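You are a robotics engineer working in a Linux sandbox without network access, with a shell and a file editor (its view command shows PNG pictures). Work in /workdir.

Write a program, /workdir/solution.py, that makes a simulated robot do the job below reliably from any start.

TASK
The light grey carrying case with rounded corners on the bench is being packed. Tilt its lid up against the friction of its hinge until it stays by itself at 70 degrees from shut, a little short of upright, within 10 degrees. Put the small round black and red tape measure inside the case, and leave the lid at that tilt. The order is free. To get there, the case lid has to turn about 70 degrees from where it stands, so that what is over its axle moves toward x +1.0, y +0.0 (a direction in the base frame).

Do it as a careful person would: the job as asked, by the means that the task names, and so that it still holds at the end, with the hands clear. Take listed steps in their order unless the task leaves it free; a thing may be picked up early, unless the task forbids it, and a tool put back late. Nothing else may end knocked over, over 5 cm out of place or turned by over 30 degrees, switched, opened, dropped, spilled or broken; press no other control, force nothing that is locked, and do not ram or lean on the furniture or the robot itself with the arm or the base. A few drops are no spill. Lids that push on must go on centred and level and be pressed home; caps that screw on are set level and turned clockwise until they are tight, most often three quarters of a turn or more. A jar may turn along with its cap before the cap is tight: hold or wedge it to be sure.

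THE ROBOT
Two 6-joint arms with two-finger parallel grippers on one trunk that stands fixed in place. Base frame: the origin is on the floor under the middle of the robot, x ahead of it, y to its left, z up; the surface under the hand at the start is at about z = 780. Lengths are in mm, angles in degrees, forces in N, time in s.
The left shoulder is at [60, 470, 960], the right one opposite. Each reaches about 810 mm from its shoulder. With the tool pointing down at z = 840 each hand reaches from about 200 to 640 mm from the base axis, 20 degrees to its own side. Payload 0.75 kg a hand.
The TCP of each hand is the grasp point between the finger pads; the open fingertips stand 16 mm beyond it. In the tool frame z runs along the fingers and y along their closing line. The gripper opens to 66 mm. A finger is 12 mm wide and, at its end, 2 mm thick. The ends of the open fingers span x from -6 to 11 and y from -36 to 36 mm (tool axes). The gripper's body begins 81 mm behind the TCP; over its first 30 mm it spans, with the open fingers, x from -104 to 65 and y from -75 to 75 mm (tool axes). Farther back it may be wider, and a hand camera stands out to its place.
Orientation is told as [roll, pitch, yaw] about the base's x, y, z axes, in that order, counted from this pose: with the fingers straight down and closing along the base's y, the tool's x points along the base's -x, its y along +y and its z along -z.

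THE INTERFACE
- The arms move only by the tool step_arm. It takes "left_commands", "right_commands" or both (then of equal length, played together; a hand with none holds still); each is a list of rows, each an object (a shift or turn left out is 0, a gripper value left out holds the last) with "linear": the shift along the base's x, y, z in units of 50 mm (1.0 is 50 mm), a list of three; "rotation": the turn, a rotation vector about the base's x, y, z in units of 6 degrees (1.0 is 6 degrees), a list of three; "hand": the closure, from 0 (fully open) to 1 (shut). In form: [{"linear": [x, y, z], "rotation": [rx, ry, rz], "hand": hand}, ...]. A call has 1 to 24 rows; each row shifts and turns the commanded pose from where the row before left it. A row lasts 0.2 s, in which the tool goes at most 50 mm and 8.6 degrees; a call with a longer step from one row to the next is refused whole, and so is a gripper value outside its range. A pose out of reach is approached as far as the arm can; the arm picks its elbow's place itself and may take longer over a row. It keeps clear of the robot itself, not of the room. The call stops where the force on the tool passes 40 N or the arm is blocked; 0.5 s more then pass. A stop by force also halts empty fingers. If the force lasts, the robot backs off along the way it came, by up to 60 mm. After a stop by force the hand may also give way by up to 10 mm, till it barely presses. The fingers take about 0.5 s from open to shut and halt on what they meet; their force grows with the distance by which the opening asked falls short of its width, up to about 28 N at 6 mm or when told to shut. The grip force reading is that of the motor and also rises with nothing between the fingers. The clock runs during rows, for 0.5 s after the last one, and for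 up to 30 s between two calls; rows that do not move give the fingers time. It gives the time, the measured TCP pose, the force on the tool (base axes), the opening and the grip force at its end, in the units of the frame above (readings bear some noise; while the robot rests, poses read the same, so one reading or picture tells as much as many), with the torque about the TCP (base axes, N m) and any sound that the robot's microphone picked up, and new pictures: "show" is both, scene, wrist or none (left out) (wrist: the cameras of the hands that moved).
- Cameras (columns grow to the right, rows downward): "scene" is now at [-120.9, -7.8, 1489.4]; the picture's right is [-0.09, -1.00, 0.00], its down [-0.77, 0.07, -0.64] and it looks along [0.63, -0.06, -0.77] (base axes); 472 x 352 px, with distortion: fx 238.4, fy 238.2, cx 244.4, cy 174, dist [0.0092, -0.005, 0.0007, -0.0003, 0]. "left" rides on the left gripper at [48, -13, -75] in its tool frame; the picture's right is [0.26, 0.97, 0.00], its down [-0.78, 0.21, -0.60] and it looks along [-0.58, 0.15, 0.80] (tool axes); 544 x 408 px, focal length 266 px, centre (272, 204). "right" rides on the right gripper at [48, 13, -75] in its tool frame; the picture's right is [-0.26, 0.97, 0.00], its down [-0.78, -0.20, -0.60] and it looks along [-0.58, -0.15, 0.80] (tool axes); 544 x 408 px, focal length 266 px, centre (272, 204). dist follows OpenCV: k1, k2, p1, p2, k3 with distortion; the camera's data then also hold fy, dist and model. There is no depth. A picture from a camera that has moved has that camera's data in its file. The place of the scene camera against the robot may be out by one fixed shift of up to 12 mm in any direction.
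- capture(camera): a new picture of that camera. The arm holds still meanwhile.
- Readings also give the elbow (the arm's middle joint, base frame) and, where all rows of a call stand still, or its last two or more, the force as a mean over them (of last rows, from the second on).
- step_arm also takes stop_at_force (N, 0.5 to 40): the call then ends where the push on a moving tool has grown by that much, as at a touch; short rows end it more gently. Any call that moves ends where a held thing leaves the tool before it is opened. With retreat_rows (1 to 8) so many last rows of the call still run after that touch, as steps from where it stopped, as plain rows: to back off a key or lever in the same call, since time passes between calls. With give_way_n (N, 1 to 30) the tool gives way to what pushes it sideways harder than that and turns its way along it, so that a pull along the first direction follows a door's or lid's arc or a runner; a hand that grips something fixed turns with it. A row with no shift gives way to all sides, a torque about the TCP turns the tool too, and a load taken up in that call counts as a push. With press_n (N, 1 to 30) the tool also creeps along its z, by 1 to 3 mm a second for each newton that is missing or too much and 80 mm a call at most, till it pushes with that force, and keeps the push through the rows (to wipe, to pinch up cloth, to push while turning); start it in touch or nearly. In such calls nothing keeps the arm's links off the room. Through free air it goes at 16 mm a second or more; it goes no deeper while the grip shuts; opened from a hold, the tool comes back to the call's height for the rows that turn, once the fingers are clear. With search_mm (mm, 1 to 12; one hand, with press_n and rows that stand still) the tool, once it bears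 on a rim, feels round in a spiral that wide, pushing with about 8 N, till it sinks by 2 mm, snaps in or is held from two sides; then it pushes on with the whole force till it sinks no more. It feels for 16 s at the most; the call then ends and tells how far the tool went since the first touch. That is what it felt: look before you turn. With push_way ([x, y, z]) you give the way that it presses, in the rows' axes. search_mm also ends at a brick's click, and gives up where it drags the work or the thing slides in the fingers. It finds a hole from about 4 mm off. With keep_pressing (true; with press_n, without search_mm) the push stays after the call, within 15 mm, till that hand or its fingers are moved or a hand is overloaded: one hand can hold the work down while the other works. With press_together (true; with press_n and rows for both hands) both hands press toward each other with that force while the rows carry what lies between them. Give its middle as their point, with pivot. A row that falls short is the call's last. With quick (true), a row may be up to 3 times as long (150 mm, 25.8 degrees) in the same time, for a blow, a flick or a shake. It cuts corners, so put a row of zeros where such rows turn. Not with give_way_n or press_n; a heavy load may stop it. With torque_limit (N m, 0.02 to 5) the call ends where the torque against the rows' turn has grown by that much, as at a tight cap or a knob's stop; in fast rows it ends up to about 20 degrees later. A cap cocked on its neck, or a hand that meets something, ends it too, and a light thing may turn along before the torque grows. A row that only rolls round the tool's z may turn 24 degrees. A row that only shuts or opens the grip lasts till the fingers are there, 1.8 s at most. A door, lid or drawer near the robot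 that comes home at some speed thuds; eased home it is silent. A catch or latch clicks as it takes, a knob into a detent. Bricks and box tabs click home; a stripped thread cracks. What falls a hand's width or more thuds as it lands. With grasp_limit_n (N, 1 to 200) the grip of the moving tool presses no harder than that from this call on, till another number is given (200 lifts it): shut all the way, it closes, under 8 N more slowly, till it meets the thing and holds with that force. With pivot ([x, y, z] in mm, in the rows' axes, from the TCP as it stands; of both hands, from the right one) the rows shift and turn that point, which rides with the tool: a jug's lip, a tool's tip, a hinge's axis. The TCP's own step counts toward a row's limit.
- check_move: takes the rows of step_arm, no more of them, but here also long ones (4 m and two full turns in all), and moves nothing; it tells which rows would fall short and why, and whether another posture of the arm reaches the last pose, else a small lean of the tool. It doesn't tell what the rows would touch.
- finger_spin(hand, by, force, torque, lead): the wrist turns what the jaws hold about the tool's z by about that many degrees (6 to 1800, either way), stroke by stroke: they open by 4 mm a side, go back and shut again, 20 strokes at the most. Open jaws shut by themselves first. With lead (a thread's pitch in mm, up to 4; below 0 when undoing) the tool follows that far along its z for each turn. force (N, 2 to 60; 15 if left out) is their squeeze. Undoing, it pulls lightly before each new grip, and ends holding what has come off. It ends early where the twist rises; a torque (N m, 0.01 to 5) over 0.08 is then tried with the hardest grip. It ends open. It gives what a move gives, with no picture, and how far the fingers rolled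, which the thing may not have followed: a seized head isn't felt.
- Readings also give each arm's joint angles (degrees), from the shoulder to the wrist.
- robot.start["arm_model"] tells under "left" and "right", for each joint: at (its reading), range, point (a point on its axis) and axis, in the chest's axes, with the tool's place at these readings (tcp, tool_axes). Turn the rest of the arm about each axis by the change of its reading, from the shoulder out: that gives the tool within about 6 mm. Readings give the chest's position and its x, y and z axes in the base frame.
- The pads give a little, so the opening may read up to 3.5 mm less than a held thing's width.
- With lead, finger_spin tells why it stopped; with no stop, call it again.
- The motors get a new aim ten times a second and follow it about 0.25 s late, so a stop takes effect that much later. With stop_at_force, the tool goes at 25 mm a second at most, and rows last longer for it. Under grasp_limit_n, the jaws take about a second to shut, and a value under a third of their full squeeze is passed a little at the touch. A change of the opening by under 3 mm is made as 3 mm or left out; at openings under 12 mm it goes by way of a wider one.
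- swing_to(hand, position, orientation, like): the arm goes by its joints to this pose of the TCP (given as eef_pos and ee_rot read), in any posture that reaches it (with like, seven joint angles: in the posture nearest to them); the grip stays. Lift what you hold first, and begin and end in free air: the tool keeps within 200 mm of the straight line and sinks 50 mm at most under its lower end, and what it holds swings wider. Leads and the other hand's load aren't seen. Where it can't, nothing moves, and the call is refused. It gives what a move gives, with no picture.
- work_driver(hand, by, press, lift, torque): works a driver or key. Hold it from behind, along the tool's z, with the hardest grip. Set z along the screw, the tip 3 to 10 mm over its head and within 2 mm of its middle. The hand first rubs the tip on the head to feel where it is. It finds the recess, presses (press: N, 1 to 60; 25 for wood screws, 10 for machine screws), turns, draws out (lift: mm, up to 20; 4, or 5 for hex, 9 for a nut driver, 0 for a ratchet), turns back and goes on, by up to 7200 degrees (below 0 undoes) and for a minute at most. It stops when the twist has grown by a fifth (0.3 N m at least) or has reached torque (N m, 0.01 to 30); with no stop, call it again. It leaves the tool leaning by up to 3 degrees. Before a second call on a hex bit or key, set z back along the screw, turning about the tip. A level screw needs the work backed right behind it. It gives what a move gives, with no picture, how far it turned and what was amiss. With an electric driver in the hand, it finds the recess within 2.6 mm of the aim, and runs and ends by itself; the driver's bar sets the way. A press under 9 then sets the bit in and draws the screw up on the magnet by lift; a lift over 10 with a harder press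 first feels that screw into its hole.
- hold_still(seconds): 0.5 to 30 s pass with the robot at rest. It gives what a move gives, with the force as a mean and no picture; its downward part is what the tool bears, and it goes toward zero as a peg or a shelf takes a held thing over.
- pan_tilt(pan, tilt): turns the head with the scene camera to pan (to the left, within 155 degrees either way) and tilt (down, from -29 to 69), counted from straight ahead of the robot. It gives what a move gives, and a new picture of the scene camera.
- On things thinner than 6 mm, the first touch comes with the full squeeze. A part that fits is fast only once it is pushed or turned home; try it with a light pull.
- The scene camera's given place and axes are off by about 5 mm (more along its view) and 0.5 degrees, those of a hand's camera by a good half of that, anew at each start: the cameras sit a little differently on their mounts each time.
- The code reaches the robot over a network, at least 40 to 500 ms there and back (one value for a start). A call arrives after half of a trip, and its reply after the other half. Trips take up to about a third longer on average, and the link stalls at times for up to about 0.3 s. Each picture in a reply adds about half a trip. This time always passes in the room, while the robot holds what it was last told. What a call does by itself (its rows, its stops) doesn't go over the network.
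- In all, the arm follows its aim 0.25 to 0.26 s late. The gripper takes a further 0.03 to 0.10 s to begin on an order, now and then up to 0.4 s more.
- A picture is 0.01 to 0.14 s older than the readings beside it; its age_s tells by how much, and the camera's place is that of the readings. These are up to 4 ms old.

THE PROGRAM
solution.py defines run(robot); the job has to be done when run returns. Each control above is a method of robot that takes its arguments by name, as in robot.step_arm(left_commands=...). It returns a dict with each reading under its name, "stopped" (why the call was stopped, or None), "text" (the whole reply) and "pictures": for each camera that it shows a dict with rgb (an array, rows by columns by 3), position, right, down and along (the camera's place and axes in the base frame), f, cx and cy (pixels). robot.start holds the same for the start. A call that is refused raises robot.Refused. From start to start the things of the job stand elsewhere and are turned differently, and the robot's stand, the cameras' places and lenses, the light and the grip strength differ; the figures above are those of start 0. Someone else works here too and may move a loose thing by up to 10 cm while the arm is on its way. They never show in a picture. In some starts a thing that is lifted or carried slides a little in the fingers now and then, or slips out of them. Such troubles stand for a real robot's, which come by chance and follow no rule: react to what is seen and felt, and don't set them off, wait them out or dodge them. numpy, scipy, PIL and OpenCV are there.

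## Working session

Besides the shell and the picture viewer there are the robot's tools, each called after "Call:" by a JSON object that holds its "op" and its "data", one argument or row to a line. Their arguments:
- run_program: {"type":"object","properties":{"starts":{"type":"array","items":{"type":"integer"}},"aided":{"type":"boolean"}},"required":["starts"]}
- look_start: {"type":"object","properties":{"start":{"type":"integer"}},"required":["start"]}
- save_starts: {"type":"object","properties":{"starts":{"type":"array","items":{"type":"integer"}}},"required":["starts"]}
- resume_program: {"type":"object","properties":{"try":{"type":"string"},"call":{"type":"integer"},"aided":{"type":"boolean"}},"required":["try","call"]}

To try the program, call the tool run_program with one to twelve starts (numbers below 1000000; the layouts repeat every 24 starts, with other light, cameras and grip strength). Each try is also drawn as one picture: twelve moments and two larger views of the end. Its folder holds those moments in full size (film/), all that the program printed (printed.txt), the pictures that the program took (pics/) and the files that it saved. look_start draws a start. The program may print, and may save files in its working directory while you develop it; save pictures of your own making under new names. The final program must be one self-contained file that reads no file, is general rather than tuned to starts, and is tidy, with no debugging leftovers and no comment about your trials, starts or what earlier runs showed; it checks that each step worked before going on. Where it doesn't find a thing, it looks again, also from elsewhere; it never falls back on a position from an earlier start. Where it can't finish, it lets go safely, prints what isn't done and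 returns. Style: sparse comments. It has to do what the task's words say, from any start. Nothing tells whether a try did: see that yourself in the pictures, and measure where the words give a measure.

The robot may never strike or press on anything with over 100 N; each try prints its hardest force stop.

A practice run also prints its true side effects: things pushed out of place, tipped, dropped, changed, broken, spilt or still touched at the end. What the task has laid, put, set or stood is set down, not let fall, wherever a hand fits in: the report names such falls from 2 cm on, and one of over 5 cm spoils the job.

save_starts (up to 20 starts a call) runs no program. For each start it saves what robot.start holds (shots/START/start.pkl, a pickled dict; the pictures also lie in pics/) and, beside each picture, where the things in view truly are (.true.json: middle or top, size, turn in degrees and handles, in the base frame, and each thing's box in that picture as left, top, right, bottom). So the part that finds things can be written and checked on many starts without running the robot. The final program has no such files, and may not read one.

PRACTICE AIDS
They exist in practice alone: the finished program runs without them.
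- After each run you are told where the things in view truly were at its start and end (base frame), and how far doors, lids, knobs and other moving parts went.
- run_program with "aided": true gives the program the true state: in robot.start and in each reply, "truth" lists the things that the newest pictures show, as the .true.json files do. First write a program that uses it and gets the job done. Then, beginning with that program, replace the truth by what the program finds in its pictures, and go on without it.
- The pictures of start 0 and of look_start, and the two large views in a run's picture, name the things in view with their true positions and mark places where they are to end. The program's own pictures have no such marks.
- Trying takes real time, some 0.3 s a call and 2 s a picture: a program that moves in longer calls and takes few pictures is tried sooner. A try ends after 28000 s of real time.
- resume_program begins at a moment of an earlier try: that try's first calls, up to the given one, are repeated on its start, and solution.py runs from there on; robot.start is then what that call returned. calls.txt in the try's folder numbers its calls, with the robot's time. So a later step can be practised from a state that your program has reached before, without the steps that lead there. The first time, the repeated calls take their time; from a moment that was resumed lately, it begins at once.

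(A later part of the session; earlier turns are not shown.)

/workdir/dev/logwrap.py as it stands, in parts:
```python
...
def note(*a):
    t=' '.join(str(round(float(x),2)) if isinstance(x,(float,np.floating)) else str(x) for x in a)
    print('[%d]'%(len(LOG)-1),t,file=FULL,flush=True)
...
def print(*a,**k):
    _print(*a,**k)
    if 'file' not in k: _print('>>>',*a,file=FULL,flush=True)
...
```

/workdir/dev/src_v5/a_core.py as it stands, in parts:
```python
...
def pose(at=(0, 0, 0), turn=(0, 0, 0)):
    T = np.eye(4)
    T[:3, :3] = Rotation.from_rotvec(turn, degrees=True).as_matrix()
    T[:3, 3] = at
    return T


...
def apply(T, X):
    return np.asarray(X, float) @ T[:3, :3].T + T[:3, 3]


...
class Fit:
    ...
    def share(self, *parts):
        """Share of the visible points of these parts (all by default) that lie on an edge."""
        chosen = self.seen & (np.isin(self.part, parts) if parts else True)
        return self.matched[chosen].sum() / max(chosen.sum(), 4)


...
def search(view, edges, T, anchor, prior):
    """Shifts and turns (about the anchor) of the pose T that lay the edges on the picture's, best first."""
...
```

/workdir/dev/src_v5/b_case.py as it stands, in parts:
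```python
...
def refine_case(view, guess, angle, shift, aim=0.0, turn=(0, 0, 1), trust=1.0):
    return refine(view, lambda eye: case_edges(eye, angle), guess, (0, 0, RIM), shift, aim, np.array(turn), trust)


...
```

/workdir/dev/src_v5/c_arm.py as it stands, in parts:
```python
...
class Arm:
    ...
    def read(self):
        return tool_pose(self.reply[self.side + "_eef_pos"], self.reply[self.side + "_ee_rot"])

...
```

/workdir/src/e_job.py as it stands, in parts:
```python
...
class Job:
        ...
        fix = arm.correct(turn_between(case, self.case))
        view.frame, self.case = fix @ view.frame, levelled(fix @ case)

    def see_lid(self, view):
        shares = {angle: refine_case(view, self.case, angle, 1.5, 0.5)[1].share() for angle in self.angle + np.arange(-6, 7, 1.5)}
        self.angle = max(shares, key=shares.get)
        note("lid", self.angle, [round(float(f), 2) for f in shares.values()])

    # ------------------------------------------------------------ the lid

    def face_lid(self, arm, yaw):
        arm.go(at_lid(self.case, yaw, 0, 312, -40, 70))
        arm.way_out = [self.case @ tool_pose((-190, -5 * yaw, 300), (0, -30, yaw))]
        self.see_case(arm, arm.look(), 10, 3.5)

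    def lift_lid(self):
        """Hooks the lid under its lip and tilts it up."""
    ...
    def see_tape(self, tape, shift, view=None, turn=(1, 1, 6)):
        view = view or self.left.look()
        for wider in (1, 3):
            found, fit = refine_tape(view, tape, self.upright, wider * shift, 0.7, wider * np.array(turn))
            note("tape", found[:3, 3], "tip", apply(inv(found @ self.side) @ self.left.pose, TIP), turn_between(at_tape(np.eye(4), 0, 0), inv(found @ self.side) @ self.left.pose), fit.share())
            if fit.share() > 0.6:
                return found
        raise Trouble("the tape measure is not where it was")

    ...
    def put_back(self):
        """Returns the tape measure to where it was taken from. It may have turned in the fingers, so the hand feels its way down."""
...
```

```bash
cd /workdir && python3 - <<'E'
p='src/e_job.py'
s=open(p).read()
s=s.replace('''        for wider in (1, 3):
''','''        for wider, least in ((1, 0.6), (3, 0.5)):
''').replace('''            if fit.share() > 0.6:
                return found
''','''            if fit.share() > least:
                return found
''')
old=s[s.index('    def see_lid(self, view):'):s.index('    # ------------------------------------------------------------ the lid')]
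new='''    def see_lid(self, view):
        angles = self.angle + np.arange(-6, 7, 1.5)
        shares = np.array([refine_case(view, self.case, angle, 1.5, 0.5)[1].share() for angle in angles])
        self.angle = np.average(angles, weights=np.exp(shares / 0.02))
        note("lid", self.angle, [round(float(f), 2) for f in shares])

'''
s=s.replace(old,new)
open(p,'w').write(s)
E
cat > dev/x9.py <<'E'

PLACES=[(-150,160,-28),(-158,40,-12)]
_put=Job.put_in
def _new_put(self):
    if PLACES:
        x,y,z=PLACES.pop(0)
        at=apply(self.case,(x,y,0)); at[2]=self.picked_from[2,3]+z
        self.picked_from=pose(at,(0,0,-5 if x<-140 else -85))
        note('side STAGE',at)
        self.put_back()
        return
    _put(self)
Job.put_in=_new_put
E
./build.sh dev/x9.py
python3 - <<'E'
import glob,re,numpy as np
a=[];b=[]
for f in glob.glob('/workdir/runs/03[15-7]*/full.txt')+glob.glob('/workdir/runs/02[5-9]*/full.txt'):
    true=None
    for l in open(f):
        m=re.search(r'TRUE case lid .* (\S+)\s*$',l)
        if m:
            try: true=float(m[1])
            except: pass
        m=re.search(r'\] lid (\S+) \[(.*)\]',l)
        if m and true is not None:
            sh=np.array(eval(m[2]));k=sh.argmax();ang=float(m[1])+1.5*(np.arange(9)-k)
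            a.append(float(m[1])-true);b.append(np.average(ang,weights=np.exp(sh/0.02))-true)
a=np.array(a);b=np.array(b);print(len(a),a.mean(),a.std(),abs(a).max(),'|',b.mean(),b.std(),abs(b).max())
E
```

```text
88 0.6863636363636363 0.6949790412441198 3.200000000000003 | 0.8469214436236053 0.5790262769427116 3.166242763865668
```

Call:
{"op": "run_program", "data": {
  "starts": [7],
  "aided": true
}}

```text
start 7: the program ran to its end; ended at 614 s after 250 calls; force stops 0; side effects: tape measure tipped; tape measure was let fall 5 cm into its place; picture: runs/038_start7/film.png
truly, at the start (base frame, mm): case lid middle [492.0, -40.0, 894.0], turned to -0.0 degrees (shut 0.0, open 105.0); tape measure middle [398.0, 186.0, 795.0], turned -126.0 degrees; regulator lead middle [370.0, 457.0, 782.0]; receiver module middle [371.0, 418.0, 784.0], turned 120.0 degrees; receiver lead middle [365.0, 352.0, 782.0]; voltage regulator middle [447.0, 426.0, 784.0], turned 160.0 degrees; antistatic bag middle [460.0, 547.0, 788.0], turned 180.0 degrees; three-way socket wrench middle [439.0, 366.0, 788.0], turned 112.0 degrees; antistatic bag middle [431.0, 590.0, 786.0], turned 180.0 degrees; silver hex driver middle [462.0, 284.0, 790.0], turned -14.0 degrees
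truly, at the end (base frame, mm): case lid middle [595.0, -39.0, 982.0], turned to 69.4 degrees (shut 0.0, open 105.0); tape measure middle [355.0, 129.0, 814.0], turned 89.0 degrees; grey carrying case top [498.0, -36.0, 786.0], turned -2.0 degrees; receiver module middle [371.0, 418.0, 784.0], turned 120.0 degrees; receiver lead middle [365.0, 352.0, 782.0]; regulator lead middle [370.0, 457.0, 782.0]; three-way socket wrench middle [439.0, 366.0, 788.0], turned 112.0 degrees; silver hex driver middle [462.0, 284.0, 790.0], turned -14.0 degrees; voltage regulator middle [447.0, 426.0, 784.0], turned 160.0 degrees; battery strap middle [338.0, 246.0, 781.0], its own corners [[381.0, 227.0, 781.0], [306.0, 279.0, 781.0], [296.0, 267.0, 779.0], [371.0, 215.0, 781.0]], 100% lying open; antistatic bag middle [460.0, 547.0, 788.0], turned 180.0 degrees; antistatic bag middle [431.0, 590.0, 786.0], turned 180.0 degrees
truly, parts that move: case lid turns from 0 (shut) to 105 (open) degrees: -0 at the start, -0 to 69.7 on the way, 69.4 at the end
Trouble: the left arm: stopped in row 7 (left hand): the held thing left the tool; the commanded pose is now the measured one
Trouble: the tape measure is not to be seen
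Trouble: the tape measure is not to be seen
Trouble: the tape measure is not where it was
Trouble: the tape measure is not to be seen
Trouble: the tape measure is not to be seen
Trouble: the tape measure is not to be seen
Trouble: the tape measure is not to be seen
Trouble: the tape measure is not to be seen
Trouble: the tape measure is not to be seen
Trouble: the tape measure is not to be seen
Not done: the tape measure was not seen in the case.
```

```bash
cd /workdir && awk '{k=substr($1,2,length($1)-2)+0; if((k>=46 && k<=75)) print}' runs/038_start7/full.txt | grep -v "survey\|TRUE grey\|lid" | sed "s/\['stop.*//; s/None//g; s/stopped in.*//; s/ q \[.*//" | cut -c1-130; grep -E "spot|side|>>>" runs/038_start7/full.txt | cut -c1-100 | grep -v None | head -30; ls runs/038_start7/pics/*.png | xargs -n1 basename | sed -n '15,40p' | tr '\n' ' '
```

```text
[46]     t 91.3 l [393.4, 193.1, 805.5] [1.6, -6.8, -51.7] F [-12.6, 11.9, 4.2] w 65.9 0.1
[46]    TRUE tape measure [400.0, 184.0, 795.0] -125.0 0 
[47] tape [402.9 186.3 778.3] tip [-12.4   0.1  10.5] [ 0.5  0.1 -0.6] 0.8
[48]     t 92.8 l [397.5, 188.4, 806.4] [1.0, -6.8, -51.2] F [-13.6, 9.5, 2.1] w 65.9 0.0
[48]    TRUE tape measure [405.0, 179.0, 795.0] -123.0 0 
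[49] tape [406.9 181.5 778.1] tip [-12.3   0.2  11.6] [-0.4  0.  -1.4] 0.86
[50]     t 94.6 l [397.9, 188.2, 806.5] [1.1, -6.9, -51.1] F [-7.8, 5.6, 3.8] w 65.1 30.8
[50]    TRUE tape measure [405.0, 179.0, 796.0] -123.0 0 
[51]     t 96.2 l [398.0, 190.0, 823.5] [1.1, -6.6, -51.1] F [-3.2, 1.1, -10.2] w 65.1 30.2
[51]    TRUE tape measure [405.0, 181.0, 798.0] -121.0 4 
[52]    TRUE tape measure [405.0, 180.0, 798.0] -120.0 4 
[52] tape [406.4 185.5 780.6] tip [-11.6   0.4  25.5] [-2.8 -3.7 -2.9] 0.88
[53]     t 98.6 l [399.9, 190.9, 924.4] [1.9, -6.4, -50.7] F [-1.0, 1.6, -11.7] w 64.0 32.7
[53]    TRUE tape measure [406.0, 181.0, 899.0] -120.0 4 
[53] side STAGE [353.4 125.  750.1]
[54]     t 101.0 l [347.2, 122.9, 920.4] [2.8, -10.2, -5.8] F [-9.3, 16.3, -4.7] w 64.0 33.0
[54]    TRUE tape measure [356.0, 122.0, 894.0] -75.0 4 
[55]     t 103.0 l [345.8, 122.3, 866.1] [2.2, -9.8, -6.0] F [-0.3, 0.7, -2.2] w 0.0 23.1
[55]    TRUE tape measure [355.0, 126.0, 814.0] 89.0 90 
[56]     t 104.8 l [342.5, 120.8, 929.2] [1.4, -9.7, -5.3] F [-0.4, 1.7, -9.0] w 0.0 23.3
[56]    TRUE tape measure [355.0, 129.0, 814.0] 89.0 90 
[57]     t 106.5 l [342.2, 119.3, 931.6] [1.0, -9.6, -5.5] F [-0.1, -1.1, -6.9] w 65.9 0.1
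[58]     t 109.7 l [297.2, 399.2, 1159.7] [1.7, 0.3, -13.6] F [0.2, -1.4, -8.6] w 65.9 0.0
[60]     t 121.4 l [388.5, 160.4, 1000.5] [1.2, -8.1, -51.4] F [-13.0, 11.7, -4.4] w 65.9 0.0
[61] case [505.4 -36.6 775.6] [-0.  -0.3  0.2] 0.73 550 [ 2.8 -1.  -0.4]
[61] case [503.5 -37.1 774.7] [-0.  -0.1 -0. ] 0.73 551 [ 3.1 -0.7 -0.6]
[62]     t 125.9 l [443.0, 76.7, 940.2] [2.2, -7.7, -71.4] F [-17.3, 19.1, -4.9] w 65.9 0.0
[63] case [500.  -37.5 775.8] [-0.1  0.5 -0. ] 0.75 409 [ 3.1 -0.7 -0.6]
[63] contents [196, 36]
[64]     t 131.6 l [329.8, 221.7, 955.3] [2.6, -0.4, -45.9] F [11.9, -12.3, -0.1] w 65.9 0.0
[65] spot [390. 160. 780.] 
[66]     t 134.6 l [377.6, 148.5, 1030.4] [2.8, 0.4, -44.0] F [-13.3, 15.1, -8.6] w 65.9 0.0
[67] spot [433.9  94.2 864.1] 
[68]     t 138.4 l [315.3, 343.4, 957.3] [2.1, 1.1, -45.3] F [11.7, -7.8, 3.4] w 65.9 0.0
[69] spot [380. 280. 780.] 
[70]     t 142.4 l [282.7, 88.7, 943.1] [2.9, 0.4, -45.5] F [-8.4, 16.1, -4.4] w 65.9 0.1
[71] spot [340.  30. 780.] 
[72]     t 146.4 l [446.9, 280.0, 950.7] [2.0, 2.2, -44.6] F [-9.3, 4.2, -1.3] w 65.9 0.0
[73] spot [510. 220. 780.] 
[74]     t 149.6 l [417.0, 408.9, 952.6] [1.6, 2.1, -45.1] F [16.0, -3.9, 1.9] w 65.9 0.1
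[75] spot [480. 350. 780.] 
[34] spot [400.9 197.3 780. ] [402.2 189.  778.4]
[34] side (np.float64(11.712924520865515), 255) 55.11
[53] side STAGE [353.4 125.  750.1]
>>> Trouble: the left arm: stopped in row 7 (left hand): the held thing left the tool; the commanded
>>> Trouble: the tape measure is not to be seen
>>> Trouble: the tape measure is not to be seen
[105] spot [390. 160. 780.] [426.4  98.8 780.6]
[105] side (np.float64(-1.1439039823604489), 120) 87.09
>>> Trouble: the tape measure is not where it was
>>> Trouble: the tape measure is not to be seen
>>> Trouble: the tape measure is not to be seen
>>> Trouble: the tape measure is not to be seen
>>> Trouble: the tape measure is not to be seen
>>> Trouble: the tape measure is not to be seen
>>> Trouble: the tape measure is not to be seen
>>> Trouble: the tape measure is not to be seen
>>> Not done: the tape measure was not seen in the case.
051_left.png 056_left.png 058_left.png 060_left.png 064_left.png 073_scene.png 076_left.png 078_left.png 081_left.png 083_left.png 085_left.png 088_left.png 090_left.png 092_left.png 095_left.png 097_scene.png 100_left.png 102_left.png 105_left.png 107_left.png 109_left.png 112_left.png 114_left.png 116_left.png 119_left.png 121_scene.png 
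```

```bash
cd /workdir && python3 - <<'E'
from PIL import Image,ImageDraw
n=['064_left','073_scene','076_left','081_left','083_left','088_left']
W=Image.new('RGB',(544*3,408*2))
for i,k in enumerate(n):
    im=Image.open(f'runs/038_start7/pics/{k}.png').convert('RGB')
    ImageDraw.Draw(im).text((5,5),k,fill='yellow')
    W.paste(im,(544*(i%3),408*(i//3)))
W.save('dev/v.png')
E
```

```text
(no output)
```

View /workdir/dev/v.png

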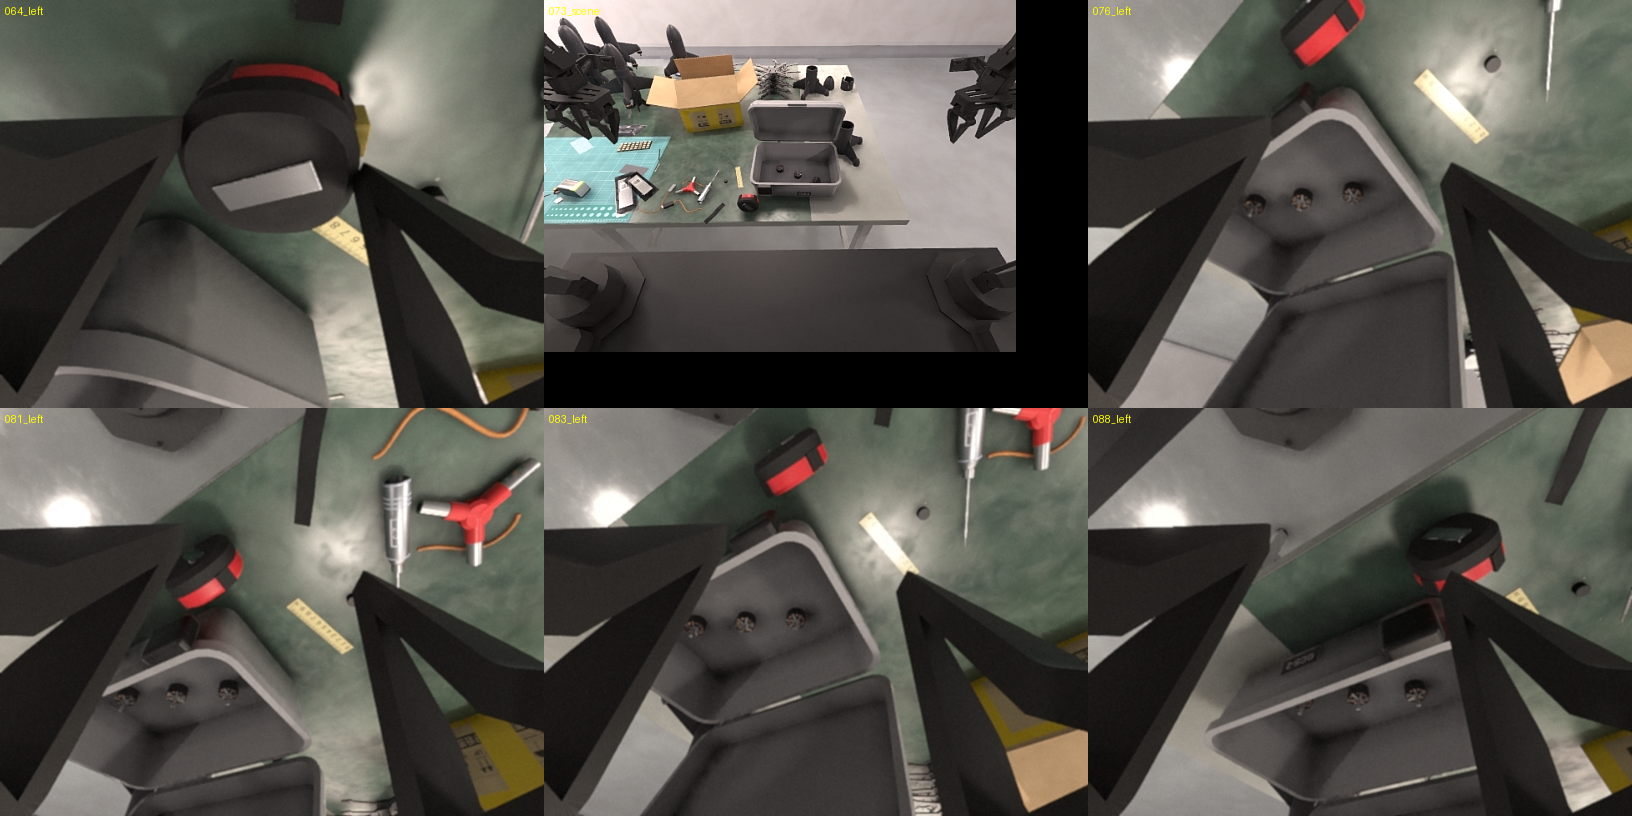

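```bash
cd /workdir && ls && wc -l src/* && cat final.sh build.sh && cat src/e_job.py
```

```text
__pycache__
build.sh
dev
final.sh
pics
runs
shots
solution.py
src
start0
  329 src/a_core.py
  154 src/b_case.py
   76 src/b_tape.py
  212 src/c_arm.py
   78 src/d_plan.py
  376 src/e_job.py
 1225 total
#!/bin/sh
cd /workdir; python3 - <<'P'
import glob,re
s='\n\n\n'.join(open(f).read().strip('\n') for f in sorted(glob.glob('src/[a-y]_*.py')))+'\n'
s=re.sub(r'^ *note\(.*\n','',s,flags=re.M).replace('side = self.side = ','side = ')
s=re.sub(r'\n{4,}','\n\n\n',s)
open('solution.py','w').write(s)
P
python3 -m py_compile solution.py
#!/bin/sh
cd /workdir; cat src/[a-y]_*.py "$@" dev/logwrap.py > solution.py; python3 -m py_compile solution.py
# ---------------------------------------------------------------- the job

GOAL, NEAR_ENOUGH = 70.0, 6.5
HOOK = np.array([-1.4, 0, 16])
# The fingertips' way under the lip: angle about the hinge, distance from it, and the hand's pitch.
LIFT = ((0, 222, -60), (3, 219, -62), (7, 216, -70), (12, 212, -78), (20, 207, -78), (30, 202, -75), (45, 202, -70),
        (58, 202, -66), (66, 202, -64), (GOAL + 4, 202, -62))
GRIP_HEIGHT, GRIP_LEAN = 12.0, -8.0
CARRY_HEIGHT = RIM + 60


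def levelled(case):
    return pose(apply(case, (0, 0, RIM)) - (0, 0, RIM), (0, 0, yaw_of(case)))


def at_lid(case, yaw, angle, radius, pitch, height=-6.7, side=0.0):
    """The tool's pose with its fingertips `radius` from the hinge and `height` over the plane of a lid at this angle."""
    return case @ tool_pose(apply(lid_frame(angle), HINGE + [-radius, side, height]), (0, pitch, yaw)) @ pose(-HOOK)


def at_tape(tape, back, height):
    """The tool's pose with its fingertips behind the tape measure's middle and over its underside."""
    return tape @ tool_pose((-back, 0, height), (0, GRIP_LEAN, 0)) @ pose(-TIP)


class Job:
    def __init__(self, robot):
        self.robot = robot
        self.left, self.right = Arm(robot, "left"), Arm(robot, "right")
        self.scene = self.case = self.taken = self.upright = self.held = self.picked_from = None
        self.angle, self.packed, self.tries_with_hold = 0.0, False, 0

    @property
    def lid_set(self):
        return abs(self.angle - GOAL) <= NEAR_ENOUGH

    def park(self, arm):
        side = 1 if arm is self.left else -1
        goal = tool_pose((300, 400 * side, 1150), (0, 0, -15 * side))
        if norm(arm.pose[:3, 3] - goal[:3, 3]) > 100:
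            arm.go(goal)

    def prepare(self, arm):
        """Takes the arm out of the head's view and finds how its camera sits."""
        self.park(arm)
        if arm.calibrate(self.robot.start["pictures"][arm.side]):
            return
        for pitch in (-15, -35, 10):
            arm.go(tool_pose(arm.pose[:3, 3], (0, pitch, 0)))
            if arm.calibrate(self.robot.capture(camera=arm.side)["pictures"][arm.side]):
                return

    def survey(self):
        """Finds the case and its lid's angle with the head's camera."""
        for pan, tilt in ((0, 48), (-14, 42), (14, 54), (-28, 50)):
            self.scene = View(self.robot.pan_tilt(pan=pan, tilt=tilt)["pictures"]["scene"])
            found = []
            for angle in (0.0, GOAL):
                case, fit = find_case(self.scene, angle)
                for _ in range(2):
                    angle, score = lid_angle(self.scene, case)
                    case, fit = refine_case(self.scene, levelled(case), angle, 5, 0.5)
                note("survey", case[:3, 3], yaw_of(case), angle, score, fit.share())
                if fit.share() > 0.5:
                    found.append((score + fit.share(), levelled(case), angle))
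            if found:
                _, self.case, self.angle = max(found, key=lambda f: f[0])
                return
        raise Trouble("the case is not to be seen")

    def see_case(self, arm, view, shift, aim=1.0, trust=1.0):
        """Finds the case in a hand's picture. As it stands level, it also shows how the hand is truly turned."""
        case, fit = refine_case(view, self.case, self.angle, shift, aim, (0, 0, 0.5), trust)
        note("case", case[:3, 3], turn_between(self.case, case), fit.share(), fit.seen.sum(), arm.skew[3:])
        if fit.share() < 0.55:
            raise Trouble("the case is not where it was")
        fix = arm.correct(turn_between(case, self.case))
        view.frame, self.case = fix @ view.frame, levelled(fix @ case)

    def see_lid(self, view):
        angles = self.angle + np.arange(-6, 7, 1.5)
        shares = np.array([refine_case(view, self.case, angle, 1.5, 0.5)[1].share() for angle in angles])
        self.angle = np.average(angles, weights=np.exp(shares / 0.02))
        note("lid", self.angle, [round(float(f), 2) for f in shares])

    # ------------------------------------------------------------ the lid

    def face_lid(self, arm, yaw):
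        arm.go(at_lid(self.case, yaw, 0, 312, -40, 70))
        arm.way_out = [self.case @ tool_pose((-190, -5 * yaw, 300), (0, -30, yaw))]
        self.see_case(arm, arm.look(), 10, 3.5)

    def lift_lid(self):
        """Hooks the lid under its lip and tilts it up."""
        path = LIFT[sum(step[0] < self.angle - 6 for step in LIFT[1:]):]
        ways = [(arm, yaw) for arm, yaw in ((self.right, 12), (self.right, 25), (self.left, -12), (self.left, -25))
                if arm.reaches(*(at_lid(self.case, yaw, *step) for step in path))]
        if not ways:
            raise Trouble("the lid is out of reach")
        arm, yaw = ways[0]
        self.face_lid(arm, yaw)
        clear = arm.way_out
        arm.way_out = [at_lid(self.case, yaw, path[0][0], 290, path[0][2])] + clear
        if self.angle == 0:
            for radius, speed, within, shift in ((277, 30, None, 4), (242, 15, 1.5, 2), (234, 6, 1.5, 2)):
                arm.go(at_lid(self.case, yaw, 0, radius, -60), speed, within)
                self.see_case(arm, arm.look(), shift, shift / 3)
                note("hook", apply(inv(self.case) @ arm.pose, HOOK))
        else:
            arm.go(arm.way_out[0])
        arm.grip(0.92)
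        for angle, radius, pitch in path:
            arm.go(at_lid(self.case, yaw, angle, radius, pitch), 4 if angle < 15 else 10, free=False)
            arm.way_out = [at_lid(self.case, yaw, min(angle, 58), 227 if angle > 60 else 280, -62, -20)] + clear

    def lower_lid(self):
        """Takes the lid by its right wall and draws it forward."""
        arm = self.right

        def at_wall(angle, depth):
            return at_lid(self.case, 0, angle, 160, -70, depth, WALL / 2 - CASE_HALF[1])

        if not arm.reaches(at_wall(self.angle, 15), at_wall(GOAL, -50)):
            raise Trouble("the lid is out of reach")
        self.face_lid(arm, 12)
        arm.way_out.insert(0, at_wall(GOAL, -50))
        arm.go(at_wall(GOAL, -50))
        arm.go(at_wall(self.angle, -25), 15, 2.5)
        arm.go(at_wall(self.angle, 15), 8, free=False)
        arm.grip(1)
        try:
            for angle in np.linspace(self.angle, GOAL - 2, 5)[1:]:
                arm.go(at_wall(angle, 15), 6, free=False)
        finally:
            arm.grip(0)

    # ------------------------------------------------------------ the tape measure

    def inspect(self):
        """Looks into the open case: is the tape measure there, and where is there room?"""
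        arm, views, self.packed = self.left, [], False
        for at, yaw, shift in (((-115, 188, 220), -50, 10), ((-64, 112, 168), -70, 3)):
            arm.way_out = [arm.pose] if views else []
            arm.go(self.case @ tool_pose(at, (0, -10, yaw)))
            view = arm.look()
            self.see_case(arm, view, shift, shift / 3)
            if not views:
                self.see_lid(view)
                self.see_case(arm, view, 2)
            views.append((view, self.case))
            tape, _ = find_tape(view, apply(self.case, (0, 0, FLOOR)), 130)
            self.packed = tape is not None and outside_by((inv(self.case) @ tape)[:3, 3]) < -TAPE_HALF
            if self.packed or not self.lid_set:
                return
        self.taken = np.concatenate(contents(views))
        note("contents", [len(c) for c in contents(views)])

    def spot_tape(self):
        """The tape measure's pose on the bench or on the case's rim, as the left hand sees it."""
        seen, _ = find_tape(self.scene, np.array([400, 100, BENCH]), 280)
        places = [] if seen is None else [(*seen[:2, 3], BENCH)]
        places += [(390, 160, BENCH), apply(self.case, (-70, 130, RIM))]
        places += [(x, y, BENCH) for x, y in ((380, 280), (340, 30), (510, 220), (480, 350), (330, -90))]
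        self.left.way_out = []
        for place in np.array(places):
            self.left.go(tool_pose(place + (-60, 60, 170), (0, 0, -45)))
            tape, self.upright = find_tape(self.left.look(), place, 140)
            note("spot", place, None if tape is None else tape[:3, 3])
            if tape is not None:
                return tape
        raise Trouble("the tape measure is not to be seen")

    def best_side(self, tape):
        """The turn of the tape measure's frame that makes x the best way for the fingers to slide onto it.

        They hold best across its narrow side. As they nudge it, they head for the case rather than the loose things.
        """
        choices = []
        for turn in range(0, 360, 15):
            turned = tape @ pose(turn=(0, 0, turn))
            poses = [at_tape(turned, 34, 110), at_tape(turned, 34, GRIP_HEIGHT), at_tape(turned, 3, GRIP_HEIGHT)]
            twist, off_narrow = wrap(yaw_of(turned) - yaw_of(self.case) + 55), wrap(turn - 90, 180)
            hand = np.concatenate([apply(inv(self.case) @ T, HAND) for T in poses])
            clear = min(room(hand, self.angle).min(), room_at_latch(hand).min())
            if abs(twist) < 135 and clear > 2 and self.left.reaches(*poses):
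                choices.append((min(clear, 12) - (twist ** 2 + off_narrow ** 2) / 900, turn))
        if not choices:
            raise Trouble("the fingers find no room at the tape measure")
        note("side", max(choices), yaw_of(tape))
        return pose(turn=(0, 0, max(choices)[1]))

    def see_tape(self, tape, shift, view=None, turn=(1, 1, 6)):
        view = view or self.left.look()
        for wider, least in ((1, 0.6), (3, 0.5)):
            found, fit = refine_tape(view, tape, self.upright, wider * shift, 0.7, wider * np.array(turn))
            note("tape", found[:3, 3], "tip", apply(inv(found @ self.side) @ self.left.pose, TIP), turn_between(at_tape(np.eye(4), 0, 0), inv(found @ self.side) @ self.left.pose), fit.share())
            if fit.share() > least:
                return found
        raise Trouble("the tape measure is not where it was")

    def pick(self):
        """The tape measure is as wide as the jaws open, so they come down behind its middle and slide onto it."""
        arm = self.left
        tape = self.spot_tape()
        side = self.side = self.best_side(tape)
        arm.go(at_tape(tape @ side, 25, 110))
        arm.way_out = [at_tape(tape @ side, 30, CARRY_HEIGHT)]
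        tape = self.see_tape(tape, 6)
        for back, height, speed, within in ((34, 45, 15, 1.5), (34, GRIP_HEIGHT, 8, 1.5), (22, GRIP_HEIGHT, 4, 1.0)):
            arm.go(at_tape(tape @ side, back, height), speed, within, 3)
            tape = self.see_tape(tape, 2.5)
        on_bench = tape[2, 3] < self.case[2, 3] + RIM / 2
        for back in (8, 6) if on_bench else (10,):
            arm.go(at_tape(tape @ side, back, GRIP_HEIGHT), 4)
            tape = self.see_tape(tape, 3)
            if apply(inv(tape @ side) @ arm.pose, TIP)[0] > -11.5:
                break
        arm.grip(1)
        self.held, self.tries_with_hold = inv(arm.pose) @ tape, 0
        aside = out_from_under(self.case, tape) if on_bench else np.zeros(3)
        if on_bench or self.picked_from is None:
            self.picked_from = shifted(tape @ side, aside)
        lifted = shifted(arm.pose, aside + (0, 0, 20))
        above = shifted(lifted, (0, 0, self.case[2, 3] + CARRY_HEIGHT - lifted[2, 3]))
        arm.way_out = [above]
        self.carry(lifted, 8)
        self.see_held()
        self.carry(above)
        arm.way_out = []

    def check_hold(self):
        if self.left.width < 50:
            self.held = None

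    def carry(self, goal, speed=20.0, **options):
        self.left.go(goal, speed, **options)
        self.check_hold()
        if self.held is None:
            raise Trouble("the tape measure is not in the hand")

    def see_held(self):
        """Finds how the tape measure sits in the hand; gives the picture with it masked."""
        arm = self.left
        view = arm.look()
        tape = self.see_tape(arm.pose @ self.held, 4, view, (6, 6, 6))
        self.held = inv(arm.pose) @ tape
        outline = view.project(apply(tape, TAPE * [1.15, 1.15, 1.3]))
        cv2.fillConvexPoly(view.blind, cv2.convexHull(outline.astype(np.int32)), 1)
        return view

    def put_in(self):
        arm = self.left
        self.tries_with_hold += 1
        spot, down, yaw = best_place(arm, self.case, self.angle, self.taken, self.held)
        gate = self.case @ shifted(hover_over(down), np.array([-120, 190, CARRY_HEIGHT]) - hover_over(down)[:3, 3])
        self.carry(gate)
        self.see_case(arm, self.see_held(), 4, 1, 15)
        arm.way_out = [gate]
        self.carry(self.case @ hover_over(set_on(spot, down, self.held)))
        self.see_case(arm, self.see_held(), 3, 0.7, 20)
        spot, down, _ = best_place(arm, self.case, self.angle, self.taken, self.held, yaw + np.array([-7, 0, 7]))
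        note("place", spot, Rotation.from_matrix(down[:3, :3] @ np.diag([-1, 1, -1])).as_euler("xyz", degrees=True), arm.stretch(self.case @ down))
        self.carry(self.case @ hover_over(down), 10)
        arm.way_out = [self.case @ hover_over(down, 1.2), gate]
        self.carry(self.case @ hover_over(down, 0.42), 10, within=2.5, tries=2)
        self.see_held()
        down = set_on(spot, down, self.held)
        self.carry(self.case @ hover_over(down, 0.12), 8, within=2.5, tries=2)
        self.set_down(self.case @ down)
        arm.way_out = [self.case @ hover_over(backed_out(down), share) for share in (0.5, 1.2)] + [gate]

    def set_down(self, down):
        """Rests the tape measure on what is under the tool's pose `down`, lets go and checks that it stays there."""
        arm = self.left
        self.carry(shifted(down, (0, 0, -2)), 4, free=False)
        note("down", arm.pose[:3, 3] - down[:3, 3])
        if arm.pose[2, 3] > down[2, 3] + 3:
            arm.sink(min(arm.pose[2, 3] - down[2, 3], 10))
            note("down", arm.pose[:3, 3] - down[:3, 3])
        if arm.pose[2, 3] > down[2, 3] + 10:
            raise Trouble("something is in the way under the hand")
        tape, held, self.held = arm.pose @ self.held, self.held, None
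        arm.grip(0)
        for press in (0, 6, 9, 12):
            arm.ease_back(BACK_OUT, press)
            arm.go(shifted(backed_out(down), (0, 0, 18)), 6, within=5, tries=2)
            view = arm.look()
            stays, sticks = (refine_tape(view, guess, self.upright, 3, 0.7, (5, 5, 5)) for guess in (tape, arm.pose @ held))
            note("stays", stays[1].share(), apply(inv(stays[0] @ self.side) @ arm.pose, TIP), "sticks", sticks[1].share(), apply(inv(sticks[0] @ self.side) @ arm.pose, TIP))
            found, fit = max(stays, sticks, key=lambda f: f[1].share())
            if fit.share() < 0.6 or found[2, 3] < tape[2, 3] + 7:
                return
            held = inv(arm.pose) @ found
            arm.go(shifted(down, (0, 0, -4)), 4, free=False)
        arm.grip(1)
        self.held = held
        raise Trouble("the tape measure sticks between the fingers")

    def put_back(self):
        """Returns the tape measure to where it was taken from. It may have turned in the fingers, so the hand feels its way down."""
        arm = self.left
        down = set_on(self.picked_from[:3, 3], at_tape(self.picked_from, 0, 0), self.held)
        above = shifted(down, (0, 0, CARRY_HEIGHT - 25))
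        self.carry(above)
        arm.way_out = [backed_out(above)]
        self.carry(shifted(down, (0, 0, 50)), 12, within=3, tries=2)
        for height in range(40, -1, -10):
            self.carry(shifted(down, (0, 0, height)), 6, free=False)
            if arm.pose[2, 3] > down[2, 3] + height + 6:
                down = arm.pose
                break
        self.set_down(down)

    def withdraw(self):
        """Takes the hands clear; an empty one opens and goes to rest."""
        for arm in (self.right, self.left):
            self.check_hold()
            if arm is self.left and self.held is None and arm.width > 50 and arm.closure > 0.5:
                arm.grip(0)
            arm.leave()
            self.check_hold()
            if arm is self.right or self.held is None:
                if arm.closure > 0.1:
                    arm.grip(0)
                self.park(arm)

    def advance(self):
        """Looks how things stand and does the next step; True once nothing is left to do."""
        self.survey()
        if self.held is not None:
            if self.lid_set and self.tries_with_hold < 2:
                self.put_in()
            else:
                self.put_back()
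            return False
        if abs(self.angle - GOAL) < 2 * NEAR_ENOUGH:
            self.inspect()
        if self.lid_set and self.packed:
            return True
        if self.lid_set:
            self.pick()
            self.put_in()
        else:
            self.withdraw()
            if self.angle < GOAL:
                self.lift_lid()
            else:
                self.lower_lid()
        return False


def run(robot):
    job = Job(robot)

    def attempt(step, *args):
        try:
            return step(*args)
        except (Trouble, robot.Refused) as trouble:
            print("Trouble:", trouble)

    for arm in (job.left, job.right):
        attempt(job.prepare, arm)
    for _ in range(12):
        done = attempt(job.advance)
        attempt(job.withdraw)
        if done:
            print(f"Done: the tape measure is in the case and the lid stands at {job.angle:.0f} degrees.")
            return
    for _ in range(2):
        if job.held is not None:
            attempt(job.put_back)
            attempt(job.withdraw)
    if not job.lid_set:
        print(f"Not done: the lid was last seen at {job.angle:.0f} degrees.")
    if not job.packed:
        print("Not done: the tape measure", "was not seen in the case." if job.held is None else "is still in the hand.")
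```

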